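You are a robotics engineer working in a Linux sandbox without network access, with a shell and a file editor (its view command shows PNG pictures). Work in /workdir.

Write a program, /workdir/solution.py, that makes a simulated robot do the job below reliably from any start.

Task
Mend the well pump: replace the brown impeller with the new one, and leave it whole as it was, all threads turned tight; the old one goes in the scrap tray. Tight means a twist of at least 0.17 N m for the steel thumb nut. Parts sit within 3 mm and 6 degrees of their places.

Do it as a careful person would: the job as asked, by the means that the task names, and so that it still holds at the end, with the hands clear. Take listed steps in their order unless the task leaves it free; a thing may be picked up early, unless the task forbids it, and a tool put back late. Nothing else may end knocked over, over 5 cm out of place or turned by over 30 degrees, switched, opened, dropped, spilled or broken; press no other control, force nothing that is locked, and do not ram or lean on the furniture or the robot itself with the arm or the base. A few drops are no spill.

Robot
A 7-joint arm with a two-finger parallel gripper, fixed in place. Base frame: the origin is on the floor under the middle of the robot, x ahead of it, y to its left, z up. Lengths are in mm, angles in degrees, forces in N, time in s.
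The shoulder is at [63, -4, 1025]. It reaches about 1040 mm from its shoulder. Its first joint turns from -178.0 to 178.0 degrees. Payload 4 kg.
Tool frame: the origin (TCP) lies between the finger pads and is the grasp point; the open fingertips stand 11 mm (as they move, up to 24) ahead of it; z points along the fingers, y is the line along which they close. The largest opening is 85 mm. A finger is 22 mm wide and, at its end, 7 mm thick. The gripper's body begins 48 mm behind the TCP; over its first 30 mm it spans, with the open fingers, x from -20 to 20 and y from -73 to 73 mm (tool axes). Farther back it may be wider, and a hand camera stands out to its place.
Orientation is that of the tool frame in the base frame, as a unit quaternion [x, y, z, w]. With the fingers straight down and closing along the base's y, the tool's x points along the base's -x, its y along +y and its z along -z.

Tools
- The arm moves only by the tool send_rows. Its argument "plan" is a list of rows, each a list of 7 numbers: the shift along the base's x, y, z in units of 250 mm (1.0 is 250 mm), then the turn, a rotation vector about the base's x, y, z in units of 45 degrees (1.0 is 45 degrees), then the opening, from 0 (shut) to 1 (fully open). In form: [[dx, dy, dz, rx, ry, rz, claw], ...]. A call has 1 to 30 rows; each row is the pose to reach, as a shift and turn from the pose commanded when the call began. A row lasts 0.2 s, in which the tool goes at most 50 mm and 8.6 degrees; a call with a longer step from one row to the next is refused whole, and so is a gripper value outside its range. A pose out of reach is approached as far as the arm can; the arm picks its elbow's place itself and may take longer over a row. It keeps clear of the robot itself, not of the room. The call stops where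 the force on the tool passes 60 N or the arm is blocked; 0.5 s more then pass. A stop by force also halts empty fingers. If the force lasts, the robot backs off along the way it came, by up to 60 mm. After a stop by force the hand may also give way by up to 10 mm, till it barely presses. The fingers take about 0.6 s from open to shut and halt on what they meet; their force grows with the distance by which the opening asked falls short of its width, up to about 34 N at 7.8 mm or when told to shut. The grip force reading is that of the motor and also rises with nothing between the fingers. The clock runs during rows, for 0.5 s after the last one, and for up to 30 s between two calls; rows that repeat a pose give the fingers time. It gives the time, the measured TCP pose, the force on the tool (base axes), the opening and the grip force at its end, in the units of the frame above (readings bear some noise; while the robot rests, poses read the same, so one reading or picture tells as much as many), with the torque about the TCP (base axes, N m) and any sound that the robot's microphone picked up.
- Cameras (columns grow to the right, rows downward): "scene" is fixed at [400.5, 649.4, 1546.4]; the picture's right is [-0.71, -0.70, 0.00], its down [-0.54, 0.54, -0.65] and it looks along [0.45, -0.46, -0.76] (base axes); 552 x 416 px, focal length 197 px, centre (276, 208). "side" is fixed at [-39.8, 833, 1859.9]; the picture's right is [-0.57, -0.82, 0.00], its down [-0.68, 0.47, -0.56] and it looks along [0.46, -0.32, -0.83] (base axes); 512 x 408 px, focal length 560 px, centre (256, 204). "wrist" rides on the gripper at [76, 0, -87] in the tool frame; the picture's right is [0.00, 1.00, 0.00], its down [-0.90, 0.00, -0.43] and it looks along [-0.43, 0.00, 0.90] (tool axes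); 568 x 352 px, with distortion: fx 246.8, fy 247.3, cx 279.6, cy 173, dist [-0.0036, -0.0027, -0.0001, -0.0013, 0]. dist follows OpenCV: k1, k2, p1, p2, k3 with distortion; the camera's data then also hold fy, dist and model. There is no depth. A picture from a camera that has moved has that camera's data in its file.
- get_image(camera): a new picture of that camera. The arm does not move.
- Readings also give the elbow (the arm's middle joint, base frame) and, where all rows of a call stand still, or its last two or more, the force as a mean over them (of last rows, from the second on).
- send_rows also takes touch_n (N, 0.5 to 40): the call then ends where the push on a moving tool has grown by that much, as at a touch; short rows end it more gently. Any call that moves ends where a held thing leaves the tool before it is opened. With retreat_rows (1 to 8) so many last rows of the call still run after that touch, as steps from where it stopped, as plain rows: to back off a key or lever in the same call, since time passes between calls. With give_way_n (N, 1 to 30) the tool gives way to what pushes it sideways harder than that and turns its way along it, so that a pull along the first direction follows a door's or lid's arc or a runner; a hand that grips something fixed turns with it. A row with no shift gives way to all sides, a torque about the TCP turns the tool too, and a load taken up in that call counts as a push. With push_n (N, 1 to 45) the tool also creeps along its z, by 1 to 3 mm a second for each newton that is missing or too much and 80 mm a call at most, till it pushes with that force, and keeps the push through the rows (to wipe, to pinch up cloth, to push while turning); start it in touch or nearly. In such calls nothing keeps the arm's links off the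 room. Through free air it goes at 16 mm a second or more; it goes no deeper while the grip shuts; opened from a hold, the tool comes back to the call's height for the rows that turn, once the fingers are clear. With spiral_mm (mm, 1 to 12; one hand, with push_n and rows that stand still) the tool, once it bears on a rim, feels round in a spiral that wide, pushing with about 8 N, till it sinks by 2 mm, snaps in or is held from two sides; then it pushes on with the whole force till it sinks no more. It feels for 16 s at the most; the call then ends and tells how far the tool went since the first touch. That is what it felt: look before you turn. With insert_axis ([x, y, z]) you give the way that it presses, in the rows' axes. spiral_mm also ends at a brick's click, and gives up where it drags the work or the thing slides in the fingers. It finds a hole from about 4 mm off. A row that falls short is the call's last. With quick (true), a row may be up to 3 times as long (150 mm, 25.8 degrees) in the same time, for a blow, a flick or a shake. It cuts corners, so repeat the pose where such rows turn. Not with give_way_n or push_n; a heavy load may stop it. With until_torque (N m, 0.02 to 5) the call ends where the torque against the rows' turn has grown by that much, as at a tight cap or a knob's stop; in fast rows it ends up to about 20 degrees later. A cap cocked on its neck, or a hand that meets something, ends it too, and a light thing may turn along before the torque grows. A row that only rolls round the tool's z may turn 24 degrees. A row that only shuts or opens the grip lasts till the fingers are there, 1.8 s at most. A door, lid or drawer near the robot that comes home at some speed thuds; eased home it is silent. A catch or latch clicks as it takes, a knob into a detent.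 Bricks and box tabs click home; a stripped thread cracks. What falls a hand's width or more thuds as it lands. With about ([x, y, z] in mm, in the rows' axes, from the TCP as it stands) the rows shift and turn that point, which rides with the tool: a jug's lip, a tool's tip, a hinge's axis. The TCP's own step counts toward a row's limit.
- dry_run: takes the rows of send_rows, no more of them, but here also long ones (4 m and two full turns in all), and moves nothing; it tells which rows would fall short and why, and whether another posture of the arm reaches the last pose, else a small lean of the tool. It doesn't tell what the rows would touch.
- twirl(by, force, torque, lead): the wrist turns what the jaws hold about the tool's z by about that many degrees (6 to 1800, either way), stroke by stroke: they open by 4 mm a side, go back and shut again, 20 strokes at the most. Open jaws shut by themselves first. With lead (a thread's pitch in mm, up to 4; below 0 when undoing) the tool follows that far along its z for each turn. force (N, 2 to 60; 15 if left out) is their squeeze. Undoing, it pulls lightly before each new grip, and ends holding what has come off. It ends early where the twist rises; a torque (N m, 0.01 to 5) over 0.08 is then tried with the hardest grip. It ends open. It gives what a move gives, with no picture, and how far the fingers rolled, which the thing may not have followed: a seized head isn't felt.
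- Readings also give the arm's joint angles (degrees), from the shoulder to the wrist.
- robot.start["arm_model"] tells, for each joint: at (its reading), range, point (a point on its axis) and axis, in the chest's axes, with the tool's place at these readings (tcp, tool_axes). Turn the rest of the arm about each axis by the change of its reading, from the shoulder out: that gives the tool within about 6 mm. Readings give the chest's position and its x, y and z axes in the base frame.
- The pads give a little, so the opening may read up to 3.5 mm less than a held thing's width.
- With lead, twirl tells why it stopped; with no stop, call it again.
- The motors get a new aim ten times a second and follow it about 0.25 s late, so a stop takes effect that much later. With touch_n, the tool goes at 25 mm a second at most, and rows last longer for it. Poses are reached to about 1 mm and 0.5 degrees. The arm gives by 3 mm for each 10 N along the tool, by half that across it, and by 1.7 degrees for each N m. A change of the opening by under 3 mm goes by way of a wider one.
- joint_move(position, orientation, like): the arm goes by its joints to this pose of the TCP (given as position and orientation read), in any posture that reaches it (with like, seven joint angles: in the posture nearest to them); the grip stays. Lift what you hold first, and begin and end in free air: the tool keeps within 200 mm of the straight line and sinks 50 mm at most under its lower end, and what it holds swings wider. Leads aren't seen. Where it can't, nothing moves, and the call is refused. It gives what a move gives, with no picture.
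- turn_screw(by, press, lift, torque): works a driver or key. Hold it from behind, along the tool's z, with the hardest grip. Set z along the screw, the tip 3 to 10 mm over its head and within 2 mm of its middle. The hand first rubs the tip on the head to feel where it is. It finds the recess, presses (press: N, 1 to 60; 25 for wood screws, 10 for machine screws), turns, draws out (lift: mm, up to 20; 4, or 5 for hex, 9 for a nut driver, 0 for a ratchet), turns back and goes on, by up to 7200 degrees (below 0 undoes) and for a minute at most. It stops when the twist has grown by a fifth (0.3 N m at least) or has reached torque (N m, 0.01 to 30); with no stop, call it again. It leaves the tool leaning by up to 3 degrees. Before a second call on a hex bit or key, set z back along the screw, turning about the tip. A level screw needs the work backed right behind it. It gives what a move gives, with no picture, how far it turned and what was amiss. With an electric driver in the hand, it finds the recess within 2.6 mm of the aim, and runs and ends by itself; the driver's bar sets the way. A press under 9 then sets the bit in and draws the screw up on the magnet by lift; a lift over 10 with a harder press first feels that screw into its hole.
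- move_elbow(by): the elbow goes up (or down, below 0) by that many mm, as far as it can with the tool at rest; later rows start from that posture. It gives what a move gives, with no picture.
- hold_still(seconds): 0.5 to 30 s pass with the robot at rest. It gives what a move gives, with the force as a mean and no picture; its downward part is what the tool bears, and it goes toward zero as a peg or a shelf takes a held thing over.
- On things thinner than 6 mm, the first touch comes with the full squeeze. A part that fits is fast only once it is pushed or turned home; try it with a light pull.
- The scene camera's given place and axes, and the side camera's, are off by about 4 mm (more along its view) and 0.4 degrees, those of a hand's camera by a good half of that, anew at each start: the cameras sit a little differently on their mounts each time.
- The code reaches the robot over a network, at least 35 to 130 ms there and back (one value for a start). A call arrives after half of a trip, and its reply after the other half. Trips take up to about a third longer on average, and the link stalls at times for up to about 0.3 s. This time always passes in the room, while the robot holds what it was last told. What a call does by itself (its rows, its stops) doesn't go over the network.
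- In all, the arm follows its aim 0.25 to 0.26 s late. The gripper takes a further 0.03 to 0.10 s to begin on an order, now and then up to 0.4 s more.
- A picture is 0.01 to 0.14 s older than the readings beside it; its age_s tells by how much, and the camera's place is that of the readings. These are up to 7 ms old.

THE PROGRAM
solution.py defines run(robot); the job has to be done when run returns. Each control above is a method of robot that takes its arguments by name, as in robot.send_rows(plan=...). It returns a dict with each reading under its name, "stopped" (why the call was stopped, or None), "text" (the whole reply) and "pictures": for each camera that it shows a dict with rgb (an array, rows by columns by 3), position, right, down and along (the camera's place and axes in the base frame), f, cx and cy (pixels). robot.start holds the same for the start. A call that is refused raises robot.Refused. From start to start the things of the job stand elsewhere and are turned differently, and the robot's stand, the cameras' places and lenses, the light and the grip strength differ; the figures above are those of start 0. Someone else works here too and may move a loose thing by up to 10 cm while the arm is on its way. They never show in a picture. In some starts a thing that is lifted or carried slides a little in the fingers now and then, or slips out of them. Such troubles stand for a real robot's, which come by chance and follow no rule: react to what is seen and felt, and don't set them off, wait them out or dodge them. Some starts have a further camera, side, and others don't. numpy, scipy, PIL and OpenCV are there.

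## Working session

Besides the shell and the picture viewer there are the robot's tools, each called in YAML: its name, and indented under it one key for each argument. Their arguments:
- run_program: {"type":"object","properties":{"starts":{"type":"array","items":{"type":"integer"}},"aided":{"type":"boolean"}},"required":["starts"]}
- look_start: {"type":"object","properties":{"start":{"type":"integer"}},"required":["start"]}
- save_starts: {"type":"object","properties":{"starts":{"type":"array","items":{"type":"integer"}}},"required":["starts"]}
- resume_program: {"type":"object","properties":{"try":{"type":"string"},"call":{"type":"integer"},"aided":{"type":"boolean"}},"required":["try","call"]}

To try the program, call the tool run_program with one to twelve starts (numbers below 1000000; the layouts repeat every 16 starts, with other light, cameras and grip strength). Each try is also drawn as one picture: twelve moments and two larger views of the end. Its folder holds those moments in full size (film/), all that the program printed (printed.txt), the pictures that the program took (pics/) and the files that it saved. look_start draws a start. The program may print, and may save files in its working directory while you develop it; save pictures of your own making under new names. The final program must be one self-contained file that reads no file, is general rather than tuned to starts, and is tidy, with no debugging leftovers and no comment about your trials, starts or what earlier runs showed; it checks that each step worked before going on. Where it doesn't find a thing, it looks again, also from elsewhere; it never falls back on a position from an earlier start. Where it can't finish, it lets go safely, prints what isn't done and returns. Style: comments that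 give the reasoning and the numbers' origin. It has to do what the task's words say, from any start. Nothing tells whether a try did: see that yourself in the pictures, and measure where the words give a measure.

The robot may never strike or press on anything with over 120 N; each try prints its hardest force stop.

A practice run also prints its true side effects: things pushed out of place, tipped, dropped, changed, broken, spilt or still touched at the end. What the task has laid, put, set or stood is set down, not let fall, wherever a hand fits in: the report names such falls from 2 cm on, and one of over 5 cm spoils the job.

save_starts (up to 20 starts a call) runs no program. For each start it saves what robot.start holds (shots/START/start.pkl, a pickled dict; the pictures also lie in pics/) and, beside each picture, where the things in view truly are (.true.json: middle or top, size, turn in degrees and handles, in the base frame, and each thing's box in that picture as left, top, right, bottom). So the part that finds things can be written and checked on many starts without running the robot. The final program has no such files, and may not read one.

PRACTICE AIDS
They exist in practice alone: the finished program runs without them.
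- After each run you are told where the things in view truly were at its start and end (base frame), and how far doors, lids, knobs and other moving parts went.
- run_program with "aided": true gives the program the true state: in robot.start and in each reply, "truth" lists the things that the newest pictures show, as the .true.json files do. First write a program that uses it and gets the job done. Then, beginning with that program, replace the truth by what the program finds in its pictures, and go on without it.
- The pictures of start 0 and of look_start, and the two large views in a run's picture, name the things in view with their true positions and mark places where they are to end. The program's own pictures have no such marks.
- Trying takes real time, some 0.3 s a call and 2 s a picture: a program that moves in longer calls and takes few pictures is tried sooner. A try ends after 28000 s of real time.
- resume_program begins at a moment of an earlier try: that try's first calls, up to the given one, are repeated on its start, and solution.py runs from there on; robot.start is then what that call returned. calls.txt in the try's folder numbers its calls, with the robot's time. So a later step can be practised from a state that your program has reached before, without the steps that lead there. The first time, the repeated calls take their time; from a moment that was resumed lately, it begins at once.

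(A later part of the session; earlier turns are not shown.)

```bash
cd /workdir && cat src/c_view.py src/d_survey.py
```

```text
# ---------------------------------------------------------------- pictures

def pick(image, pixels):
    """The image's values at these (column, row) places, interpolated; 0 outside of it."""
    flat = pixels.reshape(-1, 2).astype(np.float32)
    flat = np.vstack([flat, np.zeros((512 - len(flat) % 512, 2), np.float32)]).reshape(-1, 512, 2)
    values = cv2.remap(image, flat, None, cv2.INTER_LINEAR).reshape(-1, *image.shape[2:])
    return values[:pixels[..., 0].size].reshape(pixels.shape[:-1] + image.shape[2:])


def ramp(value, low, high):
    return np.clip((value - low) / (high - low), 0, 1)


class View:
    """One picture with its camera. mount is the camera's error: a shift and a turn in its axes."""

    FAIR_EDGE = 0.03  # slope of the log brightness per pixel; the grain gives about 0.005

    def __init__(self, picture, mount=np.zeros(6), tool=None, opening=85.0):
        axes = np.array([picture['right'], picture['down'], picture['along']], float).T
        self.told = Pose(picture['position'], Rotation.from_matrix(axes))
        self.focal = np.array([picture['f'], picture.get('fy', picture['f'])])
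        self.centre = np.array([picture['cx'], picture['cy']])
        self.lens = picture.get('dist', np.zeros(5))
        self.tool, self.opening = tool, opening
        self.remount(mount)
        # Most of any picture is grey table and wall, which gives the camera's colour cast.
        rgb = np.asarray(picture['rgb'], np.float32)[..., :3]
        grey = rgb[(np.ptp(rgb, axis=2) < 0.3 * rgb.max(2)) & (rgb.min(2) > 70)]
        cast = np.median(grey / grey.mean(1, keepdims=True), 0) if len(grey) > 500 else np.ones(3)
        self.rgb = (rgb / cast).astype(np.float32)
        logs = cv2.GaussianBlur(np.log(self.rgb + 25), (0, 0), 0.6)
        gx, gy = (cv2.Scharr(logs, -1, *order) / 32 for order in ((1, 0), (0, 1)))
        self.slopes = np.dstack([(gx * gx).mean(2), (gx * gy).mean(2), (gy * gy).mean(2)])
        self.rough_slopes = cv2.GaussianBlur(self.slopes, (0, 0), 1.5)  # edges that count 2 or 3 pixels off
        self.nearness = np.zeros(rgb.shape[:2], np.float32)

    def remount(self, mount):
        self.camera = self.told * Pose(mount[:3], spin(mount[3:]))

    def pixels(self, points):
        seen = (np.asarray(points, float) - self.camera.place) @ self.camera.turn.as_matrix()
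        x, y = (np.clip(seen[..., k] / np.maximum(seen[..., 2], 1), -2, 2) for k in (0, 1))
        k1, k2, p1, p2, k3 = self.lens
        r = x * x + y * y
        gain = 1 + r * (k1 + r * (k2 + r * k3))
        bent = np.stack([x * gain + 2 * p1 * x * y + p2 * (r + 2 * x * x),
                         y * gain + 2 * p2 * x * y + p1 * (r + 2 * y * y)], -1)
        return bent * self.focal + self.centre

    def within(self, pixels):
        return ((pixels > 3) & (pixels < np.array(self.rgb.shape[1::-1]) - 4)).all(-1)

    def cover(self, points):
        """Take note of things that stand in the picture, given as points on their skins."""
        pixels = self.pixels(points)
        inside = self.within(pixels)
        columns, rows = np.rint(pixels[inside]).astype(int).T
        self.nearness[:] = 0
        np.maximum.at(self.nearness, (rows, columns),
                      1 / np.linalg.norm(points[inside] - self.camera.place, axis=1))
        self.nearness = cv2.dilate(self.nearness, np.ones((7, 7), np.uint8))

    def shows(self, points):
        """Which points are in the picture, and not behind those things or the robot's own hand."""
        pixels = self.pixels(points)
        distance = np.linalg.norm(points - self.camera.place, axis=-1)
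        clear = self.within(pixels) & (pick(self.nearness, pixels) * (distance - 8) < 1)
        if self.tool is None:
            return clear
        half, tip = self.opening / 2, fingertip(self.opening)
        boxes = [([-22, -45, -90], [22, 45, -43])]  # the palm
        for side in (-1, 1):  # each pad and its links, a little over their size
            for x, near, far, low in ((12.5, half - 0.3, half + 10, tip + 1.5),
                                      (16, half + 2, half + 21, tip - 20),
                                      (21, min(half, 5), 75, tip - 40)):
                boxes.append(([-x, min(side * near, side * far), -60],
                              [x, max(side * near, side * far), low]))
        into = self.tool.inverse()
        eye = into(self.camera.place)
        sight = into(points) - eye + 1e-9
        for corners in boxes:
            a, b = ((np.array(corner) - eye) / sight for corner in corners)
            enter, leave = np.minimum(a, b).max(-1), np.maximum(a, b).min(-1)
            clear &= (enter > leave) | (enter > 1) | (leave < 0)
        return clear

    def tint(self, name):
        """How well each pixel has one of the job's colours, from 0 to 1."""
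        r, g, b = np.moveaxis(self.rgb / (self.rgb.sum(2, keepdims=True) + 30), 2, 0)
        green = (g - b) / (np.abs(r - b) + 0.01)  # 0 for red, 1 for yellow
        return {'blue': lambda: ramp(b - r, 0.08, 0.16) * ramp(g - r, 0.03, 0.07),
                'red': lambda: ramp(r - g, 0.07, 0.13) * ramp(green, 0.25, 0.15),
                'brown': lambda: ramp(r - b, 0.1, 0.2) * ramp(green, 0.15, 0.25) * ramp(green, 0.6, 0.5),
                'brass': lambda: ramp(r - b, 0.1, 0.2) * ramp(green, 0.45, 0.55)}[name]().astype(np.float32)

    def bare(self, seeds):
        """The pixels of bare table: the smooth patches of one hue that hold many of the seeds."""
        logs = cv2.GaussianBlur(np.log(self.rgb + 25), (0, 0), 1.2)
        slope = np.hypot(*(np.abs(cv2.Scharr(logs, -1, *order)).mean(2) / 32 for order in ((1, 0), (0, 1))))
        hue = cv2.GaussianBlur(logs[..., ::2] - logs[..., 1:2], (0, 0), 2)
        smooth = slope < 0.014  # soft shadows stay under this
        columns, rows = self.pixels(seeds[self.shows(seeds)]).astype(int).T
        rows, columns = rows[smooth[rows, columns]], columns[smooth[rows, columns]]
        if len(rows) < 20:
            return np.zeros(smooth.shape, np.float32)
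        smooth &= np.linalg.norm(hue - np.median(hue[rows, columns], 0), axis=2) < 0.045
        patches, count = ndimage.label(ndimage.binary_opening(smooth, iterations=2))
        votes = np.bincount(patches[rows, columns], minlength=count + 1)
        votes[0] = 0
        return (votes > 0.2 * votes.max())[patches].astype(np.float32)

    def edge(self, pixels, normals, rough=False):
        """The picture's slope across an edge that is thought to be here, and along it."""
        xx, xy, yy = np.moveaxis(pick(self.rough_slopes if rough else self.slopes, pixels), -1, 0)
        across = xx * normals[..., 0] ** 2 + 2 * xy * normals.prod(-1) + yy * normals[..., 1] ** 2
        return np.sqrt(np.maximum(across, 0)), np.sqrt(np.maximum(xx + yy - across, 0))

    def outline(self, shape, pose):
        """The shape's edge points as it would stand at pose, and their normals in the picture."""
        points, ways = shape.outline(pose.inverse()(self.camera.place))
        points, ways = pose(points), pose.turn.apply(ways)
        ways = self.pixels(points + ways) - self.pixels(points)
        return points, ways[:, ::-1] * [1, -1] / (np.linalg.norm(ways, axis=1)[:, None] + 1e-9)

    def match(self, shape, pose, shifts, rough=False):
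        """For each shift of the pose: how much of the shape's outline is there, from 0 to 1."""
        points, normals = self.outline(shape, pose)
        shown = np.flatnonzero(self.shows(points))
        if len(shown) < 8:
            return np.zeros(len(shifts))
        used = shown[::max(1, len(shown) // 50)] if rough else shown
        across, along = self.edge(self.pixels(points[used] + shifts[:, None]), normals[used], rough)
        sharp = np.maximum(across - 1.5 * along, 0)
        # What is mostly hidden can't score well.
        return (sharp / (sharp + self.FAIR_EDGE)).mean(1) * min(1, len(shown) / (0.6 * len(points)))

    def pulls(self, shape, posed, amounts, window):
        """For the outline's points at posed(amounts): how far off the nearest edge is, how well
        that is seen, and how the six amounts move them toward it (all in pixels)."""
        points, normals = self.outline(shape, posed(amounts))
        shown = self.shows(points)
        points, normals, offsets = points[shown], normals[shown], np.arange(-24, 25) / 4
        pixels = self.pixels(points)
        across, along = self.edge(pixels[:, None] + normals[:, None] * offsets[:, None], normals[:, None])
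        across = ndimage.gaussian_filter1d(across, 1.6, axis=1)
        peaks = np.maximum(across - along, 0) * (across == ndimage.maximum_filter1d(across, 5, 1))
        peaks[:, np.abs(offsets) >= max(3, 1.2 * window)] = 0
        peaks = peaks / (peaks + self.FAIR_EDGE) * np.exp(-(offsets / window) ** 2 / 2)
        own = posed(amounts).inverse()(points)
        effect = np.stack([((self.pixels(posed(amounts + 0.01 * e)(own)) - pixels) * normals).sum(1)
                           for e in np.eye(6)], 1) / 0.01
        return offsets[peaks.argmax(1)], peaks.max(1), effect


def match(views, shape, pose):
    return search(views, shape, [pose], np.zeros((1, 3)))[0]


def search(views, shape, poses, shifts, rough=False):
    """The best (match, pose) among these poses, each tried with all the shifts."""
    scores = np.mean([[view.match(shape, pose, shifts, rough) for pose in poses] for view in views], 0)
    which, where = np.unravel_index(scores.argmax(), scores.shape)
    return scores.max(), poses[which].shifted(shifts[where])


def fit(views, shape, pose, spread, axes=Rotation.identity(), rough=False):
    """Draw the outline onto the nearest edges. spread tells how far off the pose may be:
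    three shifts and three turns (about the shape's middle) in the given axes."""
    def posed(amounts):
        shift, turn = (axes.apply(x) for x in np.reshape(amounts * spread, (2, 3)))
        return pose.turned(spin(turn), pose(shape.middle)).shifted(shift)

    amounts = np.zeros(6)
    for window in (5, 3.5) * rough + (2.5, 1.8, 1.3, 1.3):
        gaps, trust, effect = map(np.concatenate, zip(*(view.pulls(shape, posed, amounts, window) for view in views)))
        change = np.zeros(6)
        for _ in range(6):
            # Neighbouring points err alike, so each counts as good to only a pixel.
            weighted = effect.T * trust / (1 + ((gaps - effect @ change) / (window / 3)) ** 2)
            change = np.linalg.solve(weighted @ effect + np.eye(6), weighted @ gaps - amounts)
        amounts += change
    return posed(amounts)


class Grid:
    """Square cells on a level plane, round a middle."""

    def __init__(self, middle, reach, cell):
        self.cell, self.corner = cell, np.array(middle[:2]) - reach
        self.x, self.y = np.indices((int(2 * reach / cell) + 1,) * 2) * cell + self.corner[:, None, None]

    def at(self, z):
        return np.dstack([self.x, self.y, np.full(self.x.shape, float(z))])

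    def place(self, index, z):
        return np.array([self.x.flat[index], self.y.flat[index], z])

    def cells(self, points):
        """The rows and columns of the cells under these points."""
        index = np.rint((points[..., :2] - self.corner) / self.cell).astype(int)
        return tuple(np.moveaxis(np.clip(index, 0, len(self.x) - 1), -1, 0))

    def away(self, mask):
        """Each cell's distance from the nearest one in the mask."""
        return ndimage.distance_transform_edt(~mask) * self.cell if mask.any() else np.full(mask.shape, 1e3)

    def off(self, place):
        return np.hypot(self.x - place[0], self.y - place[1])

    def outside(self, pose, long, wide):
        """Each cell's distance from an oblong at this pose (below 0: inside)."""
        over = np.abs(pose.inverse()(self.at(pose.place[2]))[..., :2]) - [long / 2, wide / 2]
        return np.linalg.norm(np.maximum(over, 0), axis=2) + np.minimum(over.max(2), 0)

    def stamp(self, yaw, long, wide, rim=0):
        """A filter for the mean over an oblong, or with rim (up to 16) over a band that runs round it."""
        small = Grid([0, 0], self.cell * math.ceil((math.hypot(long, wide) / 2 + 32) / self.cell), self.cell)
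        gap = small.outside(upright([0, 0, 0], yaw), long, wide)
        weights = np.abs(gap - rim) <= rim / 2 if rim else ramp(gap, self.cell / 2, -self.cell / 2)
        return (weights / weights.sum()).astype(np.float32)


def spot_pump(views, grid, heights, yaws):
    """The best (score, pose) for a blue plate with a brass bar high over it. The leaflet's
    drawings have both colours too, but not at both heights."""
    tints = [(view.tint('blue'), view.tint('brass')) for view in views]
    found = []
    stamps = [(grid.stamp(yaw, *PLATE[:2]), grid.stamp(yaw, *PLATE[:2], rim=16), grid.stamp(yaw, 90, 30))
              for yaw in yaws]
    for z in heights:
        planes = [(pick(blue, view.pixels(grid.at(z + PLATE[2]))),
                   pick(brass, view.pixels(grid.at(z + NUT_SEAT))))
                  for view, (blue, brass) in zip(views, tints)]
        for yaw, (plate, band, bar) in zip(yaws, stamps):
            score = np.mean([np.sqrt(np.maximum(cv2.filter2D(blue, -1, plate) - cv2.filter2D(blue, -1, band), 0)
                                     * np.maximum(cv2.filter2D(brass, -1, bar), 0))
                             for blue, brass in planes], 0)
            found.append((score.max(), upright(grid.place(score.argmax(), z), yaw)))
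    return best(found)


def calibrate(views, pump):
    """Find the hand camera's mounting error and the pump's pose together, from the round marks
    that several views share. Gives (mount, pose, the marks' miss in pixels)."""
    screws = [(SCREW, np.array(place, float)) for place in SCREWS]
    tops = [(NUT, np.array([u, 0.0, NUT_SEAT])) for u in (-ROD_SPAN, ROD_SPAN)]
    tops.append((SPOUT, np.array([0.0, 0.0, HEAD_SEAT + HEAD.height - SPOUT.height])))
    body = np.vstack([HEAD.cloud + HEAD_SEAT * UP, SLEEVE.cloud + SLEEVE_SEAT * UP]
                     + [NUT.cloud + place for _, place in tops[:2]])
    state = np.r_[np.zeros(6), pump.place, pump.yaw]
    spread = np.array([2.5] * 3 + [0.3] * 3)  # how far such a camera is said to be off

    def apply(state):
        for view in views:
            view.remount(state[:6])
        return upright(state[6:9], state[9])

    def misses(state):
        pose = apply(state)
        return np.ravel([view.pixels(pose(mark)) - pixel for view, mark, pixel in sightings])

    # The screws stand alone on the blue, so they can be told from far off; the rest follows.
    for marks, reach in ((screws, 12), (screws + tops, 4), (screws + tops, 1)):
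        pump, sightings = apply(state), []
        for view in views:
            view.cover(pump(body))
            for shape, place in marks:
                score, pose = search([view], shape, [pump * Pose(place)], lattice(0.7, reach, reach, 0))
                if score > 0.45:
                    top = shape.height * UP
                    pose = fit([view], shape, pose, [1, 1, 0, 0, 0, 0])
                    sightings.append((view, place + top, view.pixels(pose(top))))
        if len(sightings) < 6:
            return np.zeros(6), pump, math.inf
        for scale in (3, 1, 0.3):
            state = least_squares(lambda s: np.r_[misses(s), 0.3 * s[:6] / spread], state,
                                  loss='cauchy', f_scale=scale).x
    miss = np.linalg.norm(misses(state).reshape(-1, 2), axis=1)
    # Of the marks in all views, a dozen must agree.
    return state[:6], apply(state), np.sort(miss)[11] if len(miss) > 11 else math.inf
```

```bash
cd /workdir && cat src/e_hand.py src/g_plan.py
```

```text
# ---------------------------------------------------------------- the arm

def hand_down(place, yaw):
    """The tool with its fingers straight down; yaw is the way that its camera looks."""
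    return Pose(place, spin(yaw * UP) * Rotation.from_quat([0, 1, 0, 0]))


def facing(tool):
    """The yaw of a tool, also of one that leans."""
    return heading(tool.turn.apply([0, 1, 0])) - 90


def lean(tool):
    return 180 - tool.tilt


def hand_balls(opening):
    """The hand and the wrist as balls (x, y, z, radius) in the tool's axes."""
    half, tip = opening / 2, fingertip(opening)
    balls = [(0, y, -67, 22) for y in (-53, -27, 0, 27, 53)]                      # the palm
    balls += [(x, y, -98, 24) for x, y in ((0, -48), (0, 48), (-22, -20), (-22, 20), (22, -20), (22, 20))]
    balls += [(58, 0, -96, 26), (82, 0, -96, 26), (30, 0, -147, 32), (62, -22, -147, 28), (62, 22, -147, 28)]  # cameras
    balls += [(0, 0, z, 50) for z in range(-150, -351, -50)]                      # the wrist
    for side in (-1, 1):                                                          # pads, then links
        balls += [(x, side * (half + 3.5), tip - back, 3.7) for x in (-7.5, 0, 7.5) for back in (3.7, 11, 18)]
        balls += [(x, side * (half + 8), tip - back, 6) for x in (-5, 5) for back in (12, 21)]
        balls += [(x, side * (half + 11), tip - back, 10) for x in (-6, 6) for back in (30, 42)]
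        balls += [(0, side * (half + 18), -40, 20)]
    return np.array(balls, float)


def lowest(tool, opening):
    """The height of the hand's lowest point, less a margin for what its balls leave out."""
    balls = hand_balls(opening)
    return (tool(balls[:, :3])[:, 2] - 1.35 * balls[:, 3]).min()


class Hand:
    """Moves the tool. Rows count from the pose last commanded, so that one is kept in aim."""

    TWIST = 150  # the last joint ends at 175 degrees
    UPPER_ARM, FOREARM, WRIST = 421, 315, 310  # from the shoulder to the TCP, by the arm's model
    REACH = 725  # from the shoulder to the wrist, with the elbow still a little bent

    def __init__(self, robot):
        self.robot, self.now = robot, robot.start
        first, second = np.array(self.now['arm_model']['point'][:2])
        self.shoulder = np.array(self.now['chest position']) + [*first[:2], second[2]]
        self.aim, self.asked = self.pose, 85.0
        self.mount = np.zeros(6)
        self.load = None  # the part that is in the fingers

    @property
    def pose(self):
        return Pose(self.now['position'], Rotation.from_quat(self.now['orientation']))

    @property
    def opening(self):
        return self.now['opening']

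    def bearing(self, place):
        return heading(place - self.shoulder)

    def twist(self, tool):
        """About where the last joint stands for this pose; 0 with the camera on the far side."""
        return wrap(facing(tool) - self.bearing(tool.place) + 180)

    def twisted(self, place, twist):
        return hand_down(place, self.bearing(place) + 180 + twist)

    def reaches(self, tool):
        """Whether the arm gets there with its elbow up, and its wrist neither straight nor at an end."""
        out = tool([0, 0, -self.WRIST]) - self.shoulder
        span = length(out)
        if not 320 < span <= self.REACH:
            return False
        dip = math.acos((span ** 2 + self.FOREARM ** 2 - self.UPPER_ARM ** 2) / (2 * span * self.FOREARM))
        forearm = spin(math.degrees(dip) * level(heading(out) + 90)).apply(out / span)
        return (25 < between(forearm, tool.axis) < 112
                and between(np.cross(tool.axis, forearm), tool.turn.apply([0, 1, 0])) <= self.TWIST + 1)

    def within_reach(self, place):
        """The place, drawn in toward the robot as far as a hand that points down needs."""
        out = place - self.shoulder
        most = math.sqrt(max((self.REACH - 5) ** 2 - (out[2] + self.WRIST) ** 2, 1))
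        return place - out * [1, 1, 0] * max(0, 1 - most / length(out[:2]))

    def send(self, steps, opening=None, **options):
        """Run rows of (shift, rotation vector). Tells whether they ran to their end."""
        self.asked = self.asked if opening is None else min(opening, 85)
        self.now = self.robot.send_rows(
            plan=[[*map(float, np.r_[shift / 250, turn / 45, self.asked / 85])] for shift, turn in steps],
            **options)
        shift, turn = steps[-1]
        self.aim = Pose(self.aim.place + shift, spin(turn) * self.aim.turn)
        short = self.now['stopped'] or 'out of reach' in self.now['text']
        if short or 'push_n' in options:
            self.aim = self.pose
        if self.load and self.opening < self.load.gripped - 3:
            # The part has gone, or it has slid to where it is thinner. Let the fingers come to rest.
            self.now = self.robot.hold_still(seconds=1)
            if self.opening < 6:
                raise Lost
            self.load.gripped = self.opening
        return not short

    def move(self, goal, opening=None, step=45, rest=0, **options):
        """Straight to the goal, turning the way round that spares the last joint."""
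        joint = self.now['joint angles'][6]
        turn = (self.twist(goal) - joint - wrap(self.twist(self.aim) - joint)
                + wrap(self.bearing(goal.place) - self.bearing(self.aim.place)))
        if abs(self.twist(goal)) > self.TWIST + 15:
            turn = wrap(turn)
        start = self.aim
        tip = (spin(-turn * UP) * goal.turn * start.turn.inv()).as_rotvec(degrees=True)
        count = math.ceil(max(length(goal.place - start.place) / step, (abs(turn) + length(tip)) / 8.3, 1))
        path = [Pose(start.place + (goal.place - start.place) * t, spin(turn * t * UP) * spin(tip * t) * start.turn)
                for t in np.arange(1, count + 1) / count]
        batch = 20 if abs(turn) > 150 else 27  # a rotation vector must stay under half a turn
        while path:
            steps = [(p.place - self.aim.place, (p.turn * self.aim.turn.inv()).as_rotvec(degrees=True))
                     for p in path[:batch]]
            path = path[batch:]
            if not self.send(steps + steps[-1:] * (0 if path else rest), opening, **options):
                return False
        return True

    def settle(self):
        """Put the aim right, in free air. Half of the miss is taken for its error; the rest is
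        the joints' friction, which leaves the tool up to a millimetre off, each time another way."""
        miss = (self.pose.turn * self.aim.turn.inv()).as_rotvec(degrees=True)
        self.aim = Pose((self.aim.place + self.pose.place) / 2, spin(miss / 2) * self.aim.turn)

    def fly(self, goal, opening=None, step=45):
        """Through free air, to rest at the goal. A load goes at half speed, so as not to be flung."""
        for _ in range(2):
            self.move(goal, opening, min(step, 22) if self.load else step, rest=1)
            if length(self.pose.place - goal.place) < 4 or 'out of reach' in self.now['text']:
                return
            self.aim = self.pose
        if length(self.pose.place - goal.place) > 8:
            raise Failed('the arm is held up')

    def rise(self, by, step=12, **options):
        return self.move(self.aim.shifted(by * UP), step=step, **options)

    def creep(self, goal, stops, back=UP):
        """To the goal by way of stops so far back from it. Tells whether nothing was touched."""
        for stop in stops:
            if not self.move(goal.shifted(stop * back), step=5, touch_n=8):
                return False
            self.settle()
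        return True

    def roll(self, angle, rise=0.0, step=12, **options):
        """Turn about the tool's axis, anticlockwise from above, and rise meanwhile."""
        count = math.ceil(abs(angle) / step)
        return self.send([(-self.aim.axis * rise * t, -self.aim.axis * angle * t)
                          for t in np.arange(1, count + 1) / count], **options)

    def fingers(self, opening):
        if opening:
            self.load = None
        self.send([(np.zeros(3), np.zeros(3))], opening)

    def look(self):
        picture = self.robot.get_image(camera='wrist')['pictures']['wrist']
        return View(picture, self.mount, self.pose, self.opening)


# ---------------------------------------------------------------- where the hand has room

def stance(part, held, opening):
    """The tool's pose that sets a part, held like this, on the ground at the origin, as nearly
    upright as the hand can lean. A sleeve that would topple from there is laid flat instead."""
    down = hand_down(np.zeros(3), 0).turn
    turns = [Rotation.align_vectors([UP], [(down * held.turn).apply(UP)])[0] * down]
    turns += [down * spin(0, angle, 0) for angle in range(-45, 61, 5)]

    def cost(tool):
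        tilt = (tool * held).tilt
        return (tilt + 100 * (part.shape is SLEEVE and 20 < tilt < 85)
                + 1e3 * (lean(tool) > 60.5 or lowest(tool, opening) < 0))

    tool = min((part.shape.resting(turn * held.turn, np.zeros(3)) * held.inverse() for turn in turns), key=cost)
    return cost(tool), tool


class Room:
    """Chooses grips and places for one part, by how near the hand comes to everything else."""

    def __init__(self, bench, part):
        self.bench, self.hand, self.grid, self.part = bench, bench.hand, bench.grid, part
        self.solids = [(shape, pose.inverse()) for shape, pose in bench.solids(part)]
        unknown = bench.unknown()  # how far off it is, at every 20 mm of height
        self.off_unknown = np.array([bench.grid.away(unknown > height) for height in range(0, 500, 20)])
        self.off_lumps = bench.grid.away(bench.lumps)

    def crowding(self, tool, opening, held=None):
        """The cost of going to this pose and back: 0 in the open, about 100 at 3 mm from something,
        and endless if the hand, or the part that it holds, would touch it or can't get there."""
        hover = tool * Pose(-HOVER * UP)
        if lowest(tool, opening) < self.bench.z or not all(map(self.hand.reaches, (tool, hover.shifted(80 * UP)))):
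            return math.inf
        balls = hand_balls(opening)
        if held:  # the points of its rims, lifted off the ground on which it is to stand
            rims = tool.inverse()((tool * held)(self.part.shape.rims[::3]) + 8 * UP)
            balls = np.vstack([balls, np.c_[rims, np.full(len(rims), 0.5)]])
        way = [tool, tool * Pose(-HOVER / 2 * UP)] + [pose.shifted(up * UP) for up in (20, 50, 90) for pose in (tool, hover)]
        centres, radii = np.array([pose(balls[:, :3]) for pose in way]), balls[:, 3]
        cells, heights = self.grid.cells(centres), centres[..., 2] - self.bench.z
        gaps = np.min([shape.distance(into(centres)) for shape, into in self.solids], 0) - radii
        storeys = np.clip((heights - radii) // 20, 0, len(self.off_unknown) - 1).astype(int)
        gaps = np.minimum(gaps, self.off_unknown[(storeys, *cells)] - radii)
        if gaps.min() < 0.5:
            return math.inf
        # A lump may be a false one, and is taken to be as high as the small parts are.
        gaps = np.minimum(gaps, np.maximum(np.maximum(self.off_lumps[cells], heights - 25) - radii, 0))
        return (5 * radii * np.exp(-gaps / 6) + 0.3 * np.maximum(radii - self.off_unknown[0][cells], 0)).sum(1).max()

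    def effort(self, tool):
        """A small cost for turning the last joint there."""
        return 0.1 * abs(self.hand.twist(tool) - self.hand.twist(self.hand.aim))

    def plain_grip(self):
        """The tool's pose for the plain grip on the part, or None."""
        part, pose = self.part, self.part.pose
        if pose.tilt > 8:
            return None
        yaws = pose.yaw + np.array([90, -90]) if part.shape is HEAD else range(0, 360, 10)
        tools = [hand_down(pose([0, 0, part.hold - 20]) + 20 * UP, yaw) for yaw in yaws]
        return cheapest([(self.effort(tool), tool) for tool in tools], lambda tool: self.crowding(tool, part.width + GAPE))

    def any_grip(self):
        """(tool pose, width) of a grip by a waist, from whichever side there is room, that lets the
        part be set down most nearly upright. The fingers always close across the part's axis."""
        part, shape = self.part, self.part.shape
        poses = [part.pose] + [part.pose * Pose(shape.height * UP, spin(180, 0, 0))] * (shape is SLEEVE)  # ends alike
        options = []
        for pose, roll, angle in itertools.product(poses, range(0, 360, 15), range(-180, 180, 10)):
            if shape is not HEAD:  # a round part has no roll of its own; start from a level closing line
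                roll += heading(pose.turn.inv().apply(UP))
            turn = hand_down(np.zeros(3), roll).turn * spin(0, angle, 0)
            tool = pose * Pose(np.zeros(3), turn)
            askew = abs(90 - between(tool.turn.apply([0, 1, 0]), UP))
            if lean(tool) < 61 and askew < 35:
                cost = max(0, angle - 60, -40 - angle) + 0.3 * lean(tool) + 0.2 * min(abs(angle), 60) + 0.7 * askew
                # The waist lies so deep between the pads, and so far off their middle.
                options += [(cost + 2 * (14 - depth) + 2 * abs(aside), (pose, turn, angle, waist, depth, aside))
                            for waist in part.waists for depth in (3, 6, 10, 14) for aside in (-7, -3.5, 0, 3.5, 7)]

        def grip(option):
            _, turn, _, (height, width), depth, aside = option
            return Pose(height * UP, turn) * Pose([aside, 0, depth - fingertip(width)]), width

        def surcharge(option):
            (own, width), pose, angle = grip(option), option[0], option[2]
            if lowest(pose * own, width) < self.bench.z:
                return math.inf
            # The pads must just touch the part at that waist, and nothing else of the hand may.
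            balls = hand_balls(width)
            if not -1.5 < (shape.distance(own(balls[:, :3])) - balls[:, 3]).min() < 1:
                return math.inf
            cost = self.crowding(pose * own, width + GAPE)
            if math.isfinite(cost):
                cost = 0.3 * cost + max(0, stance(part, own.inverse(), width)[0] - max(0, angle - 60, -40 - angle))
            return cost

        option = cheapest(options, surcharge)
        if option is None:
            raise Failed(f'the hand has no room to pick the {part.name} up')
        part.pose = option[0]
        own, width = grip(option)
        return part.pose * own, width

    def putting(self, places, costs):
        """The tool's pose that sets the held part down at one of these places, or None."""
        part, hand = self.part, self.hand
        _, tool = stance(part, part.held, part.gripped)
        options = []
        for place, cost in zip(places, costs):
            for twist in range(-135, 136, 30):
                # The arm leans the hand best to its side, so a part that needs that is turned to suit.
                wanted = math.copysign(90, twist) if (tool * part.held).tilt + lean(tool) > 20 else hand.twist(hand.aim)
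                options.append((cost + 0.2 * abs(twist - wanted), (place, hand.bearing(place) + 180 + twist)))
        chosen = cheapest(options, lambda option: self.crowding(upright(*option) * tool, part.gripped + GAPE, part.held))
        return chosen and upright(*chosen) * tool

    def parking(self, keep_clear):
        """The same for a free place on the table: near the pump, but not near the table's edge, where
        a part that slips would be lost, nor near the places where the hand still has to work."""
        bench, grid, shape = self.bench, self.grid, self.part.shape
        tall = shape.height > 40
        free = grid.away(~bench.top | (bench.stands(self.part) > 0) | bench.lumps) - min(shape.radius, 28)
        cost = (grid.off(bench.pump.place) + 6 * np.maximum(26 - free, 0)
                + (1 + tall) * np.maximum(190 - grid.away(bench.air()), 0)
                + 2 * np.maximum(grid.off(self.hand.shoulder) - 630, 0))
        for place in keep_clear:
            cost += 4 * np.maximum((130 if tall else 90) - grid.off(place), 0)
        # Nor should the way there lead over the open sleeve, into which a part could fall.
        for place in [pose.place for solid, pose in bench.solids(self.part) if solid is SLEEVE]:
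            if length((place - bench.pump.place)[:2]) > 50:
                seen = upright(place, heading(place - bench.pump.place)).inverse()(grid.at(0))
                cost += 3 * (seen[..., 0] > 0) * np.maximum(50 - np.abs(seen[..., 1]), 0)
        fits = (free > 5)[::3, ::3]
        goal = self.putting(grid.at(bench.z)[::3, ::3][fits], cost[::3, ::3][fits])
        if goal is None:
            raise Failed(f'there is no room on the table for the {self.part.name}')
        return goal
```

```bash
cd /workdir && cat src/f_bench.py
```

```text
# ---------------------------------------------------------------- the table and what is on it

SURE = 0.5     # the match of a part that is in plain view; other things give under 0.45
LIKELY = 0.35  # will do where the part is expected, or where nothing better is found
GAPE = 14      # by which the fingers open wider than what they go round
HOVER = 45     # back from a grip: the part shows whole between the open fingers


class Part:
    """A loose thing, and what is known of it. seat is its pose in the pump."""

    # The TCP's height over the underside in the plain grip from above, in which the tips end 2 to
    # 4 mm over whatever is under them. Then the waists (height, width) by which it can be held;
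    # the plain grip is on the first.
    GRIPS = {NUT: (28, [(9.5, 23.5)]), HEAD: (46.5, [(28, 32), (45, 26), (16, 56)]), SLEEVE: (81, [(58, 54)]),
             DIFFUSER: (26, [(9, 46)]), IMPELLER: (33.5, [(14, 16), (4, 38)]), TRAY: (0, [(0, 0)])}
    # The ways (tilt, roll about its own axis) in which it lies still on a plane, by its convex hull.
    RESTS = {NUT: [(0, 0), (42, 0), (90, 0), (180, 0)], SLEEVE: [(0, 0), (90, 0)],
             DIFFUSER: [(0, 0), (90, 0), (180, 0)], IMPELLER: [(0, 0), (90, 0), (138, 0), (180, 0)],
             HEAD: [(0, 0), (70, 78), (70, 102), (90, 78), (90, 102), (114, 78), (114, 102), (147, 0), (180, 0)]}

    def __init__(self, name, shape, seat=None, colour=None):
        self.name, self.shape, self.colour = name, shape, colour
        self.hold, self.waists = self.GRIPS[shape]
        self.width = self.waists[0][1]
        self.seat = self.pose = seat  # pose is None while it is carried or lost
        self.held = None              # its pose in the tool's axes
        self.gripped = self.width     # the opening that was read on it
        self.yaw = None               # the tool's yaw when it was taken from the pump


class Bench:
    """A map of the table round the pump: where it is bare, and what stands on it."""

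    def __init__(self, pump, hand):
        self.pump, self.hand, self.z = pump, hand, pump.place[2]
        self.grid = Grid(pump.place, 480, 4)
        self.top = np.zeros(self.grid.x.shape, bool)  # the cells that are known to be table
        self.lumps = np.zeros(self.grid.x.shape, bool)  # those where something unknown lies
        self.tray = Part('scrap tray', TRAY)
        self.things = [self.tray]

    def solids(self, skip=None):
        """(shape, pose) of all that is known."""
        poses = [self.hand.pose * thing.held if thing is self.hand.load else thing.pose for thing in self.things]
        return [(BASE, self.pump)] + [(thing.shape, pose) for thing, pose in zip(self.things, poses)
                                      if pose and thing is not skip]

    def skins(self, skip=None):
        return np.vstack([pose(shape.cloud) for shape, pose in self.solids(skip)])

    def stands(self, skip=None):
        """How high the known things stand over each cell."""
        heights, points = np.zeros(self.top.shape), self.skins(skip)
        np.maximum.at(heights, self.grid.cells(points), points[:, 2] - self.z)
        return heights

    def table(self):
        """The cells of the table, with the gaps that things and their shadows leave filled in."""
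        grid = self.grid
        return grid.away(grid.away(self.top | (self.stands(self.hand.load) > 0)) > 36) > 37

    def past(self, mask):
        """How far each cell lies past the first one of the mask on the line from the robot to it."""
        grid, shoulder = self.grid, self.hand.shoulder
        sector = np.degrees(np.arctan2(grid.y - shoulder[1], grid.x - shoulder[0])).astype(int) % 360
        radius, first = grid.off(shoulder), np.full(360, 1e4)
        np.minimum.at(first, sector[mask], radius[mask])
        return radius - first[sector]

    def air(self):
        """The cells between the robot and the table."""
        table = self.table()
        past = self.past(table)
        return ~table & (past < 20) & (past > -1e3)

    def unknown(self):
        """How high something may stand over each cell that is neither table nor air. Next to the
        pump that is the leaflet, which leans away from the robot and rises by under 2 mm in each one."""
        unknown = ndimage.binary_opening(~self.table() & ~self.air(), iterations=3)
        return unknown * (2 * self.past(unknown) + 5)

    def floors(self):
        """The level grounds over the table: (their cells, how far outside; height; colour)."""
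        floors = [(self.grid.outside(self.pump, *PLATE[:2]), PLATE[2], 'blue')]
        if self.tray.pose:
            floors.append((self.grid.outside(self.tray.pose, *TRAY_SIZE) + 3, TRAY_FLOOR, 'red'))
        return floors

    def grounds(self, place):
        """The places under this one on which a thing may lie; two of them near a floor's edge."""
        gaps = [(outside[self.grid.cells(place)], height) for outside, height, _ in self.floors()]
        heights = [height for gap, height in gaps if gap < 15] + [0] * all(gap > -15 for gap, _ in gaps)
        return [np.array([*place[:2], self.z + height]) for height in heights]

    # ------------------------------------------------------------ keeping the map up

    def in_sight(self, view):
        """The cells that the unknown can't hide from this view."""
        sight = np.linspace(self.grid.at(self.z), view.camera.place, 12)[1:-1]
        return (self.unknown()[self.grid.cells(sight)] < sight[..., 2] - self.z).all(0)

    def chart(self, view):
        """Enter the bare table that the view shows, and the lumps: on the table whatever has sharp
        edges, which shadows have not, and on the plate or in the tray whatever has another colour."""
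        grid = self.grid
        view.cover(self.skins())
        gap = grid.outside(self.pump, *PLATE[:2])
        seeds = (grid.away(~self.top) > 20) & self.in_sight(view) if self.top.any() else (gap > 15) & (gap < 70)
        bare = view.bare(grid.at(self.z)[seeds])
        self.top |= ndimage.binary_opening(pick(bare, view.pixels(grid.at(self.z))) > 0.5, iterations=2)
        sharp = cv2.dilate(ramp(np.sqrt(view.slopes[..., 0] + view.slopes[..., 2]), 0.03, 0.06), np.ones((9, 9)))
        points = grid.at(self.z + 8)
        strange = pick(sharp * (1 - bare), view.pixels(points))
        seen = view.shows(points) & (pick(cv2.dilate(view.nearness, np.ones((9, 9))), view.pixels(points)) == 0)
        for outside, height, colour in self.floors():
            points, inside = grid.at(self.z + height), outside < -3
            strange[inside] = 1 - pick(view.tint(colour), view.pixels(points))[inside]
            seen[inside] = (view.shows(points) & (grid.away(self.stands() > height + 4) > 4))[inside]
        seen = ndimage.binary_erosion(seen & self.in_sight(view)) & (grid.away(~self.table()) > 10)
        self.lumps[seen] = (ndimage.uniform_filter(strange * seen, 3) > 0.8)[seen]

    def lump_places(self, near):
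        """The middles of the lumps, the nearest first. Even a nut covers ten cells."""
        labels, count = ndimage.label(ndimage.binary_dilation(self.lumps, iterations=2))
        lumps = [self.grid.at(self.z)[self.lumps & (labels == k + 1)] for k in range(count)]
        return sorted((cells.mean(0) for cells in lumps if len(cells) > 4), key=lambda place: length((place - near)[:2]))

    def enter(self, part, pose):
        """The part is known to be there, so it is no lump any more."""
        part.pose = pose
        self.lumps[self.grid.off(pose(part.shape.middle)) < part.shape.radius + 0.6 * part.shape.height] = False

    def take_stock(self, view):
        """Bring the map up to date. If a loose thing is seen to have gone from its place and a lump
        nearby looks like it, someone has moved it."""
        self.track_tray(view)
        self.chart(view)
        for thing in self.things[1:]:
            if thing.pose and thing.pose is not thing.seat and thing.pose.tilt < 8:
                view.cover(self.skins(thing))
                if view.shows(thing.pose(thing.shape.rims)).mean() > 0.8 and self.check(thing, view)[0] < LIKELY:
                    score, pose = self.find(thing, view, thing.pose.place, 130)
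                    if score > SURE:
                        self.enter(thing, pose)

    # ------------------------------------------------------------ telling things

    def redness(self, view, pose):
        """How much of a tray at this pose is red in the view; None if too little of it shows."""
        view.cover(self.skins(self.tray))
        points = pose(TRAY.cloud[::5])
        shown = view.shows(points)
        return pick(view.tint('red'), view.pixels(points[shown])).mean() if shown.mean() > 0.4 else None

    def track_tray(self, view):
        """Look for the red oblong, unless it is where it was. Tells whether the view shows it."""
        grid, tray = self.grid, self.tray
        before = tray.pose and self.redness(view, tray.pose)
        if before and before > 0.85:
            return True
        red = pick(view.tint('red'), view.pixels(grid.at(self.z + TRAY.height - 8)))
        scores = {yaw: cv2.filter2D(red, -1, grid.stamp(yaw, *TRAY_SIZE) - grid.stamp(yaw, *TRAY_SIZE, rim=8))
                  for yaw in range(0, 180, 6)}
        score, yaw = best((score.max(), yaw) for yaw, score in scores.items())
        if score > 0.6:
            view.cover(self.skins(tray))
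            turns = [upright(grid.place(scores[yaw].argmax(), self.z), yaw + turn + across)
                     for turn in range(-8, 9, 2) for across in (0, 90)]
            pose = fit([view], TRAY, search([view], TRAY, turns, lattice(2, 20, 20, 0), True)[1], [2, 2, 0, 0, 0, 2])
            gain = match([view], TRAY, pose) - (match([view], TRAY, tray.pose) if tray.pose else 0)
            if (self.redness(view, pose) or 0) > 0.8 and gain > 0.1:
                tray.pose = pose
                return True
        return (before or 0) > 0.7

    def looks_like(self, part, view, pose):
        """Whether the thing at this pose has the part's colour."""
        points = pose(part.shape.cloud)
        points = points[view.shows(points)]
        if len(points) < 20:
            return False
        pixels = view.pixels(points)
        for colour in ('brown', 'brass', 'red', 'blue'):
            if (pick(view.tint(colour), pixels).mean() > 0.4) != (colour == part.colour):
                return False
        table = self.grid.at(self.z)[self.top & (self.grid.off(pose.place) < 200)]
        table = pick(view.rgb, view.pixels(table[view.shows(table)]))
        shade = np.median(pick(view.rgb, pixels)) / np.median(table) if len(table) else 1
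        return {'white': shade > 0.75, 'black': shade < 0.7}.get(part.colour, True)

    def judge(self, part, views, pose):
        """(match, pose); the match is void if the colour is wrong in every view."""
        return match(views, part.shape, pose) * any(self.looks_like(part, view, pose) for view in views), pose

    def check(self, part, view, reach=4):
        """(match, pose) of the part, close to where it is thought to be. One view can't tell its height."""
        shape, yaws = part.shape, (-4, -2, 0, 2, 4) if part.shape is HEAD or part.pose.tilt > 8 else (0,)
        poses = [part.pose.turned(spin(yaw * UP), part.pose(shape.middle)) for yaw in yaws]
        _, pose = search([view], shape, poses, lattice(1, reach, reach, 0))
        return self.judge(part, [view], fit([view], shape, pose, [1.5, 1.5, 0, 0, 0, 2 * (len(yaws) > 1)]))

    def find(self, part, view, near, reach):
        """The best (match, pose) for the part standing upright, among the lumps within reach of a place."""
        view.cover(self.skins(part))
        return best(self.lying(part, [view], place, [(0, 0)]) for place in self.lump_places(near)
                    if length((place - near)[:2]) < reach)

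    def lying(self, part, views, place, rests):
        """The best (match, pose) for the part in one of these rests, about here."""
        shape, found = part.shape, []
        size = max(shape.radius, shape.height / 2)
        for (tilt, roll), ground in itertools.product(rests, self.grounds(place)):
            # From one yaw to the next, the part's far end moves by 6 mm.
            yaws = np.arange(0, 360 if tilt % 180 else 180 if shape is HEAD else 1, math.degrees(6 / size))
            poses = [shape.resting(spin(yaw * UP) * spin(0, tilt, 0) * spin(roll * UP), ground) for yaw in yaws]
            _, pose = search(views, shape, poses, lattice(2.5, 12 + size / 3, 12 + size / 3, 0), True)
            pose = fit(views, shape, pose, [2, 2, 0, 0, 0, 5 * (len(yaws) > 1)], rough=True)
            found += [self.judge(part, views, pose)]
            if len(views) > 1:  # it may lie askew, against or on something
                score, pose = self.judge(part, views, self.freed(part, views, pose))
                found += [(score - 0.05, pose)]
        return best(found)

    def freed(self, part, views, pose):
        """The pose after a fit in which it may shift and tip any way."""
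        spread = [3, 3, 3, 10, 10, 5 * (part.shape is HEAD)]
        return fit(views, part.shape, pose, spread, pose.turn, rough=True)

    def perched(self, part, views):
        """The best (match, pose) for the part on the shaft or on a rod, or on top of what is on them."""
        shape, found = part.shape, []
        if shape is NUT:
            feet = [[u, 0, NUT_SEAT] for u in (-ROD_SPAN, ROD_SPAN)] + [[0, 0, HEAD_SEAT + HEAD.height - 6]]
        else:
            feet = [[0, 0, part.seat.place[2] - self.z]] + [[u, 0, 20] for u in (-ROD_SPAN, ROD_SPAN) if shape is not HEAD]
        tips = [spin(0, 0, 0)] + [spin(tilt * level(way)) for tilt in (12, 25, 40) for way in range(0, 360, 45)]
        yaws = (0, -8, 8, -20, 20) if shape is HEAD else (0,)
        for u, _, low in feet:
            for height in np.arange(low, max(ROD_TOP + 5, low + 1), 20) + 9:
                middle = self.pump([u, 0, height]) + shape.middle
                poses = [upright(middle - shape.middle, self.pump.yaw + yaw).turned(tip, middle)
                         for tip in tips for yaw in yaws]
                _, pose = search(views, shape, poses, lattice(2.5, 15, 15, 10), True)
                pose = self.freed(part, views, pose)
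                # What stands in another thing's place is that thing.
                if min(np.quantile(solid.distance((place.inverse() * pose)(shape.cloud)), 0.1)
                       for solid, place in self.solids(part)) > -0.5:
                    found.append(self.judge(part, views, pose))
        return best(found)

    def in_hand(self, part, view):
        """How the part sits in the fingers: as it was gripped, or slid down between the pads, or,
        if neither matches, swung about them too."""
        tool, shape = view.tool, part.shape
        was = tool * part.held

        def fitted(poses, shifts, handicap):
            pose = fit([view], shape, search([view], shape, poses, shifts)[1],
                       [0.4, 0.3, 3, 0.5, 1, 2 * (shape is HEAD)], tool.turn)
            return match([view], shape, pose) - handicap, pose

        found = [fitted([was], np.zeros((1, 3)), 0), fitted([was], lattice(0.5, 0, 0, 15), 0.05)]
        if best(found)[0] < LIKELY + 0.05:
            pads = tool([0, 0, fingertip(view.opening) - 6])
            swung = [was.turned(spin(tool.turn.apply([0, angle, 0])), pads) for angle in range(-28, 29, 4)]
            found.append(fitted(swung, tool.turn.apply(lattice(1, 5, 0, 15)), 0.15))
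        _, pose = best(found)
        yaw = 0.0
        if shape is IMPELLER:  # turn it to where the flats of its six-sided bore show
            top = Pose((IMPELLER.height - HUB.height) * UP)
            hubs = [pose * upright(top.place, yaw) for yaw in range(-30, 30, 2)]
            yaw = (pose.inverse() * search([view], HUB, hubs, lattice(0.4, 0.8, 0.8, 0))[1]).yaw
        # One view is good to about 1 mm and 2 degrees; within that, the grip itself tells better.
        if length(pose.place - was.place) < 2 and between(pose.axis, was.axis) < 3.5:
            pose = was
        return tool.inverse() * pose * upright([0, 0, 0], yaw)
```

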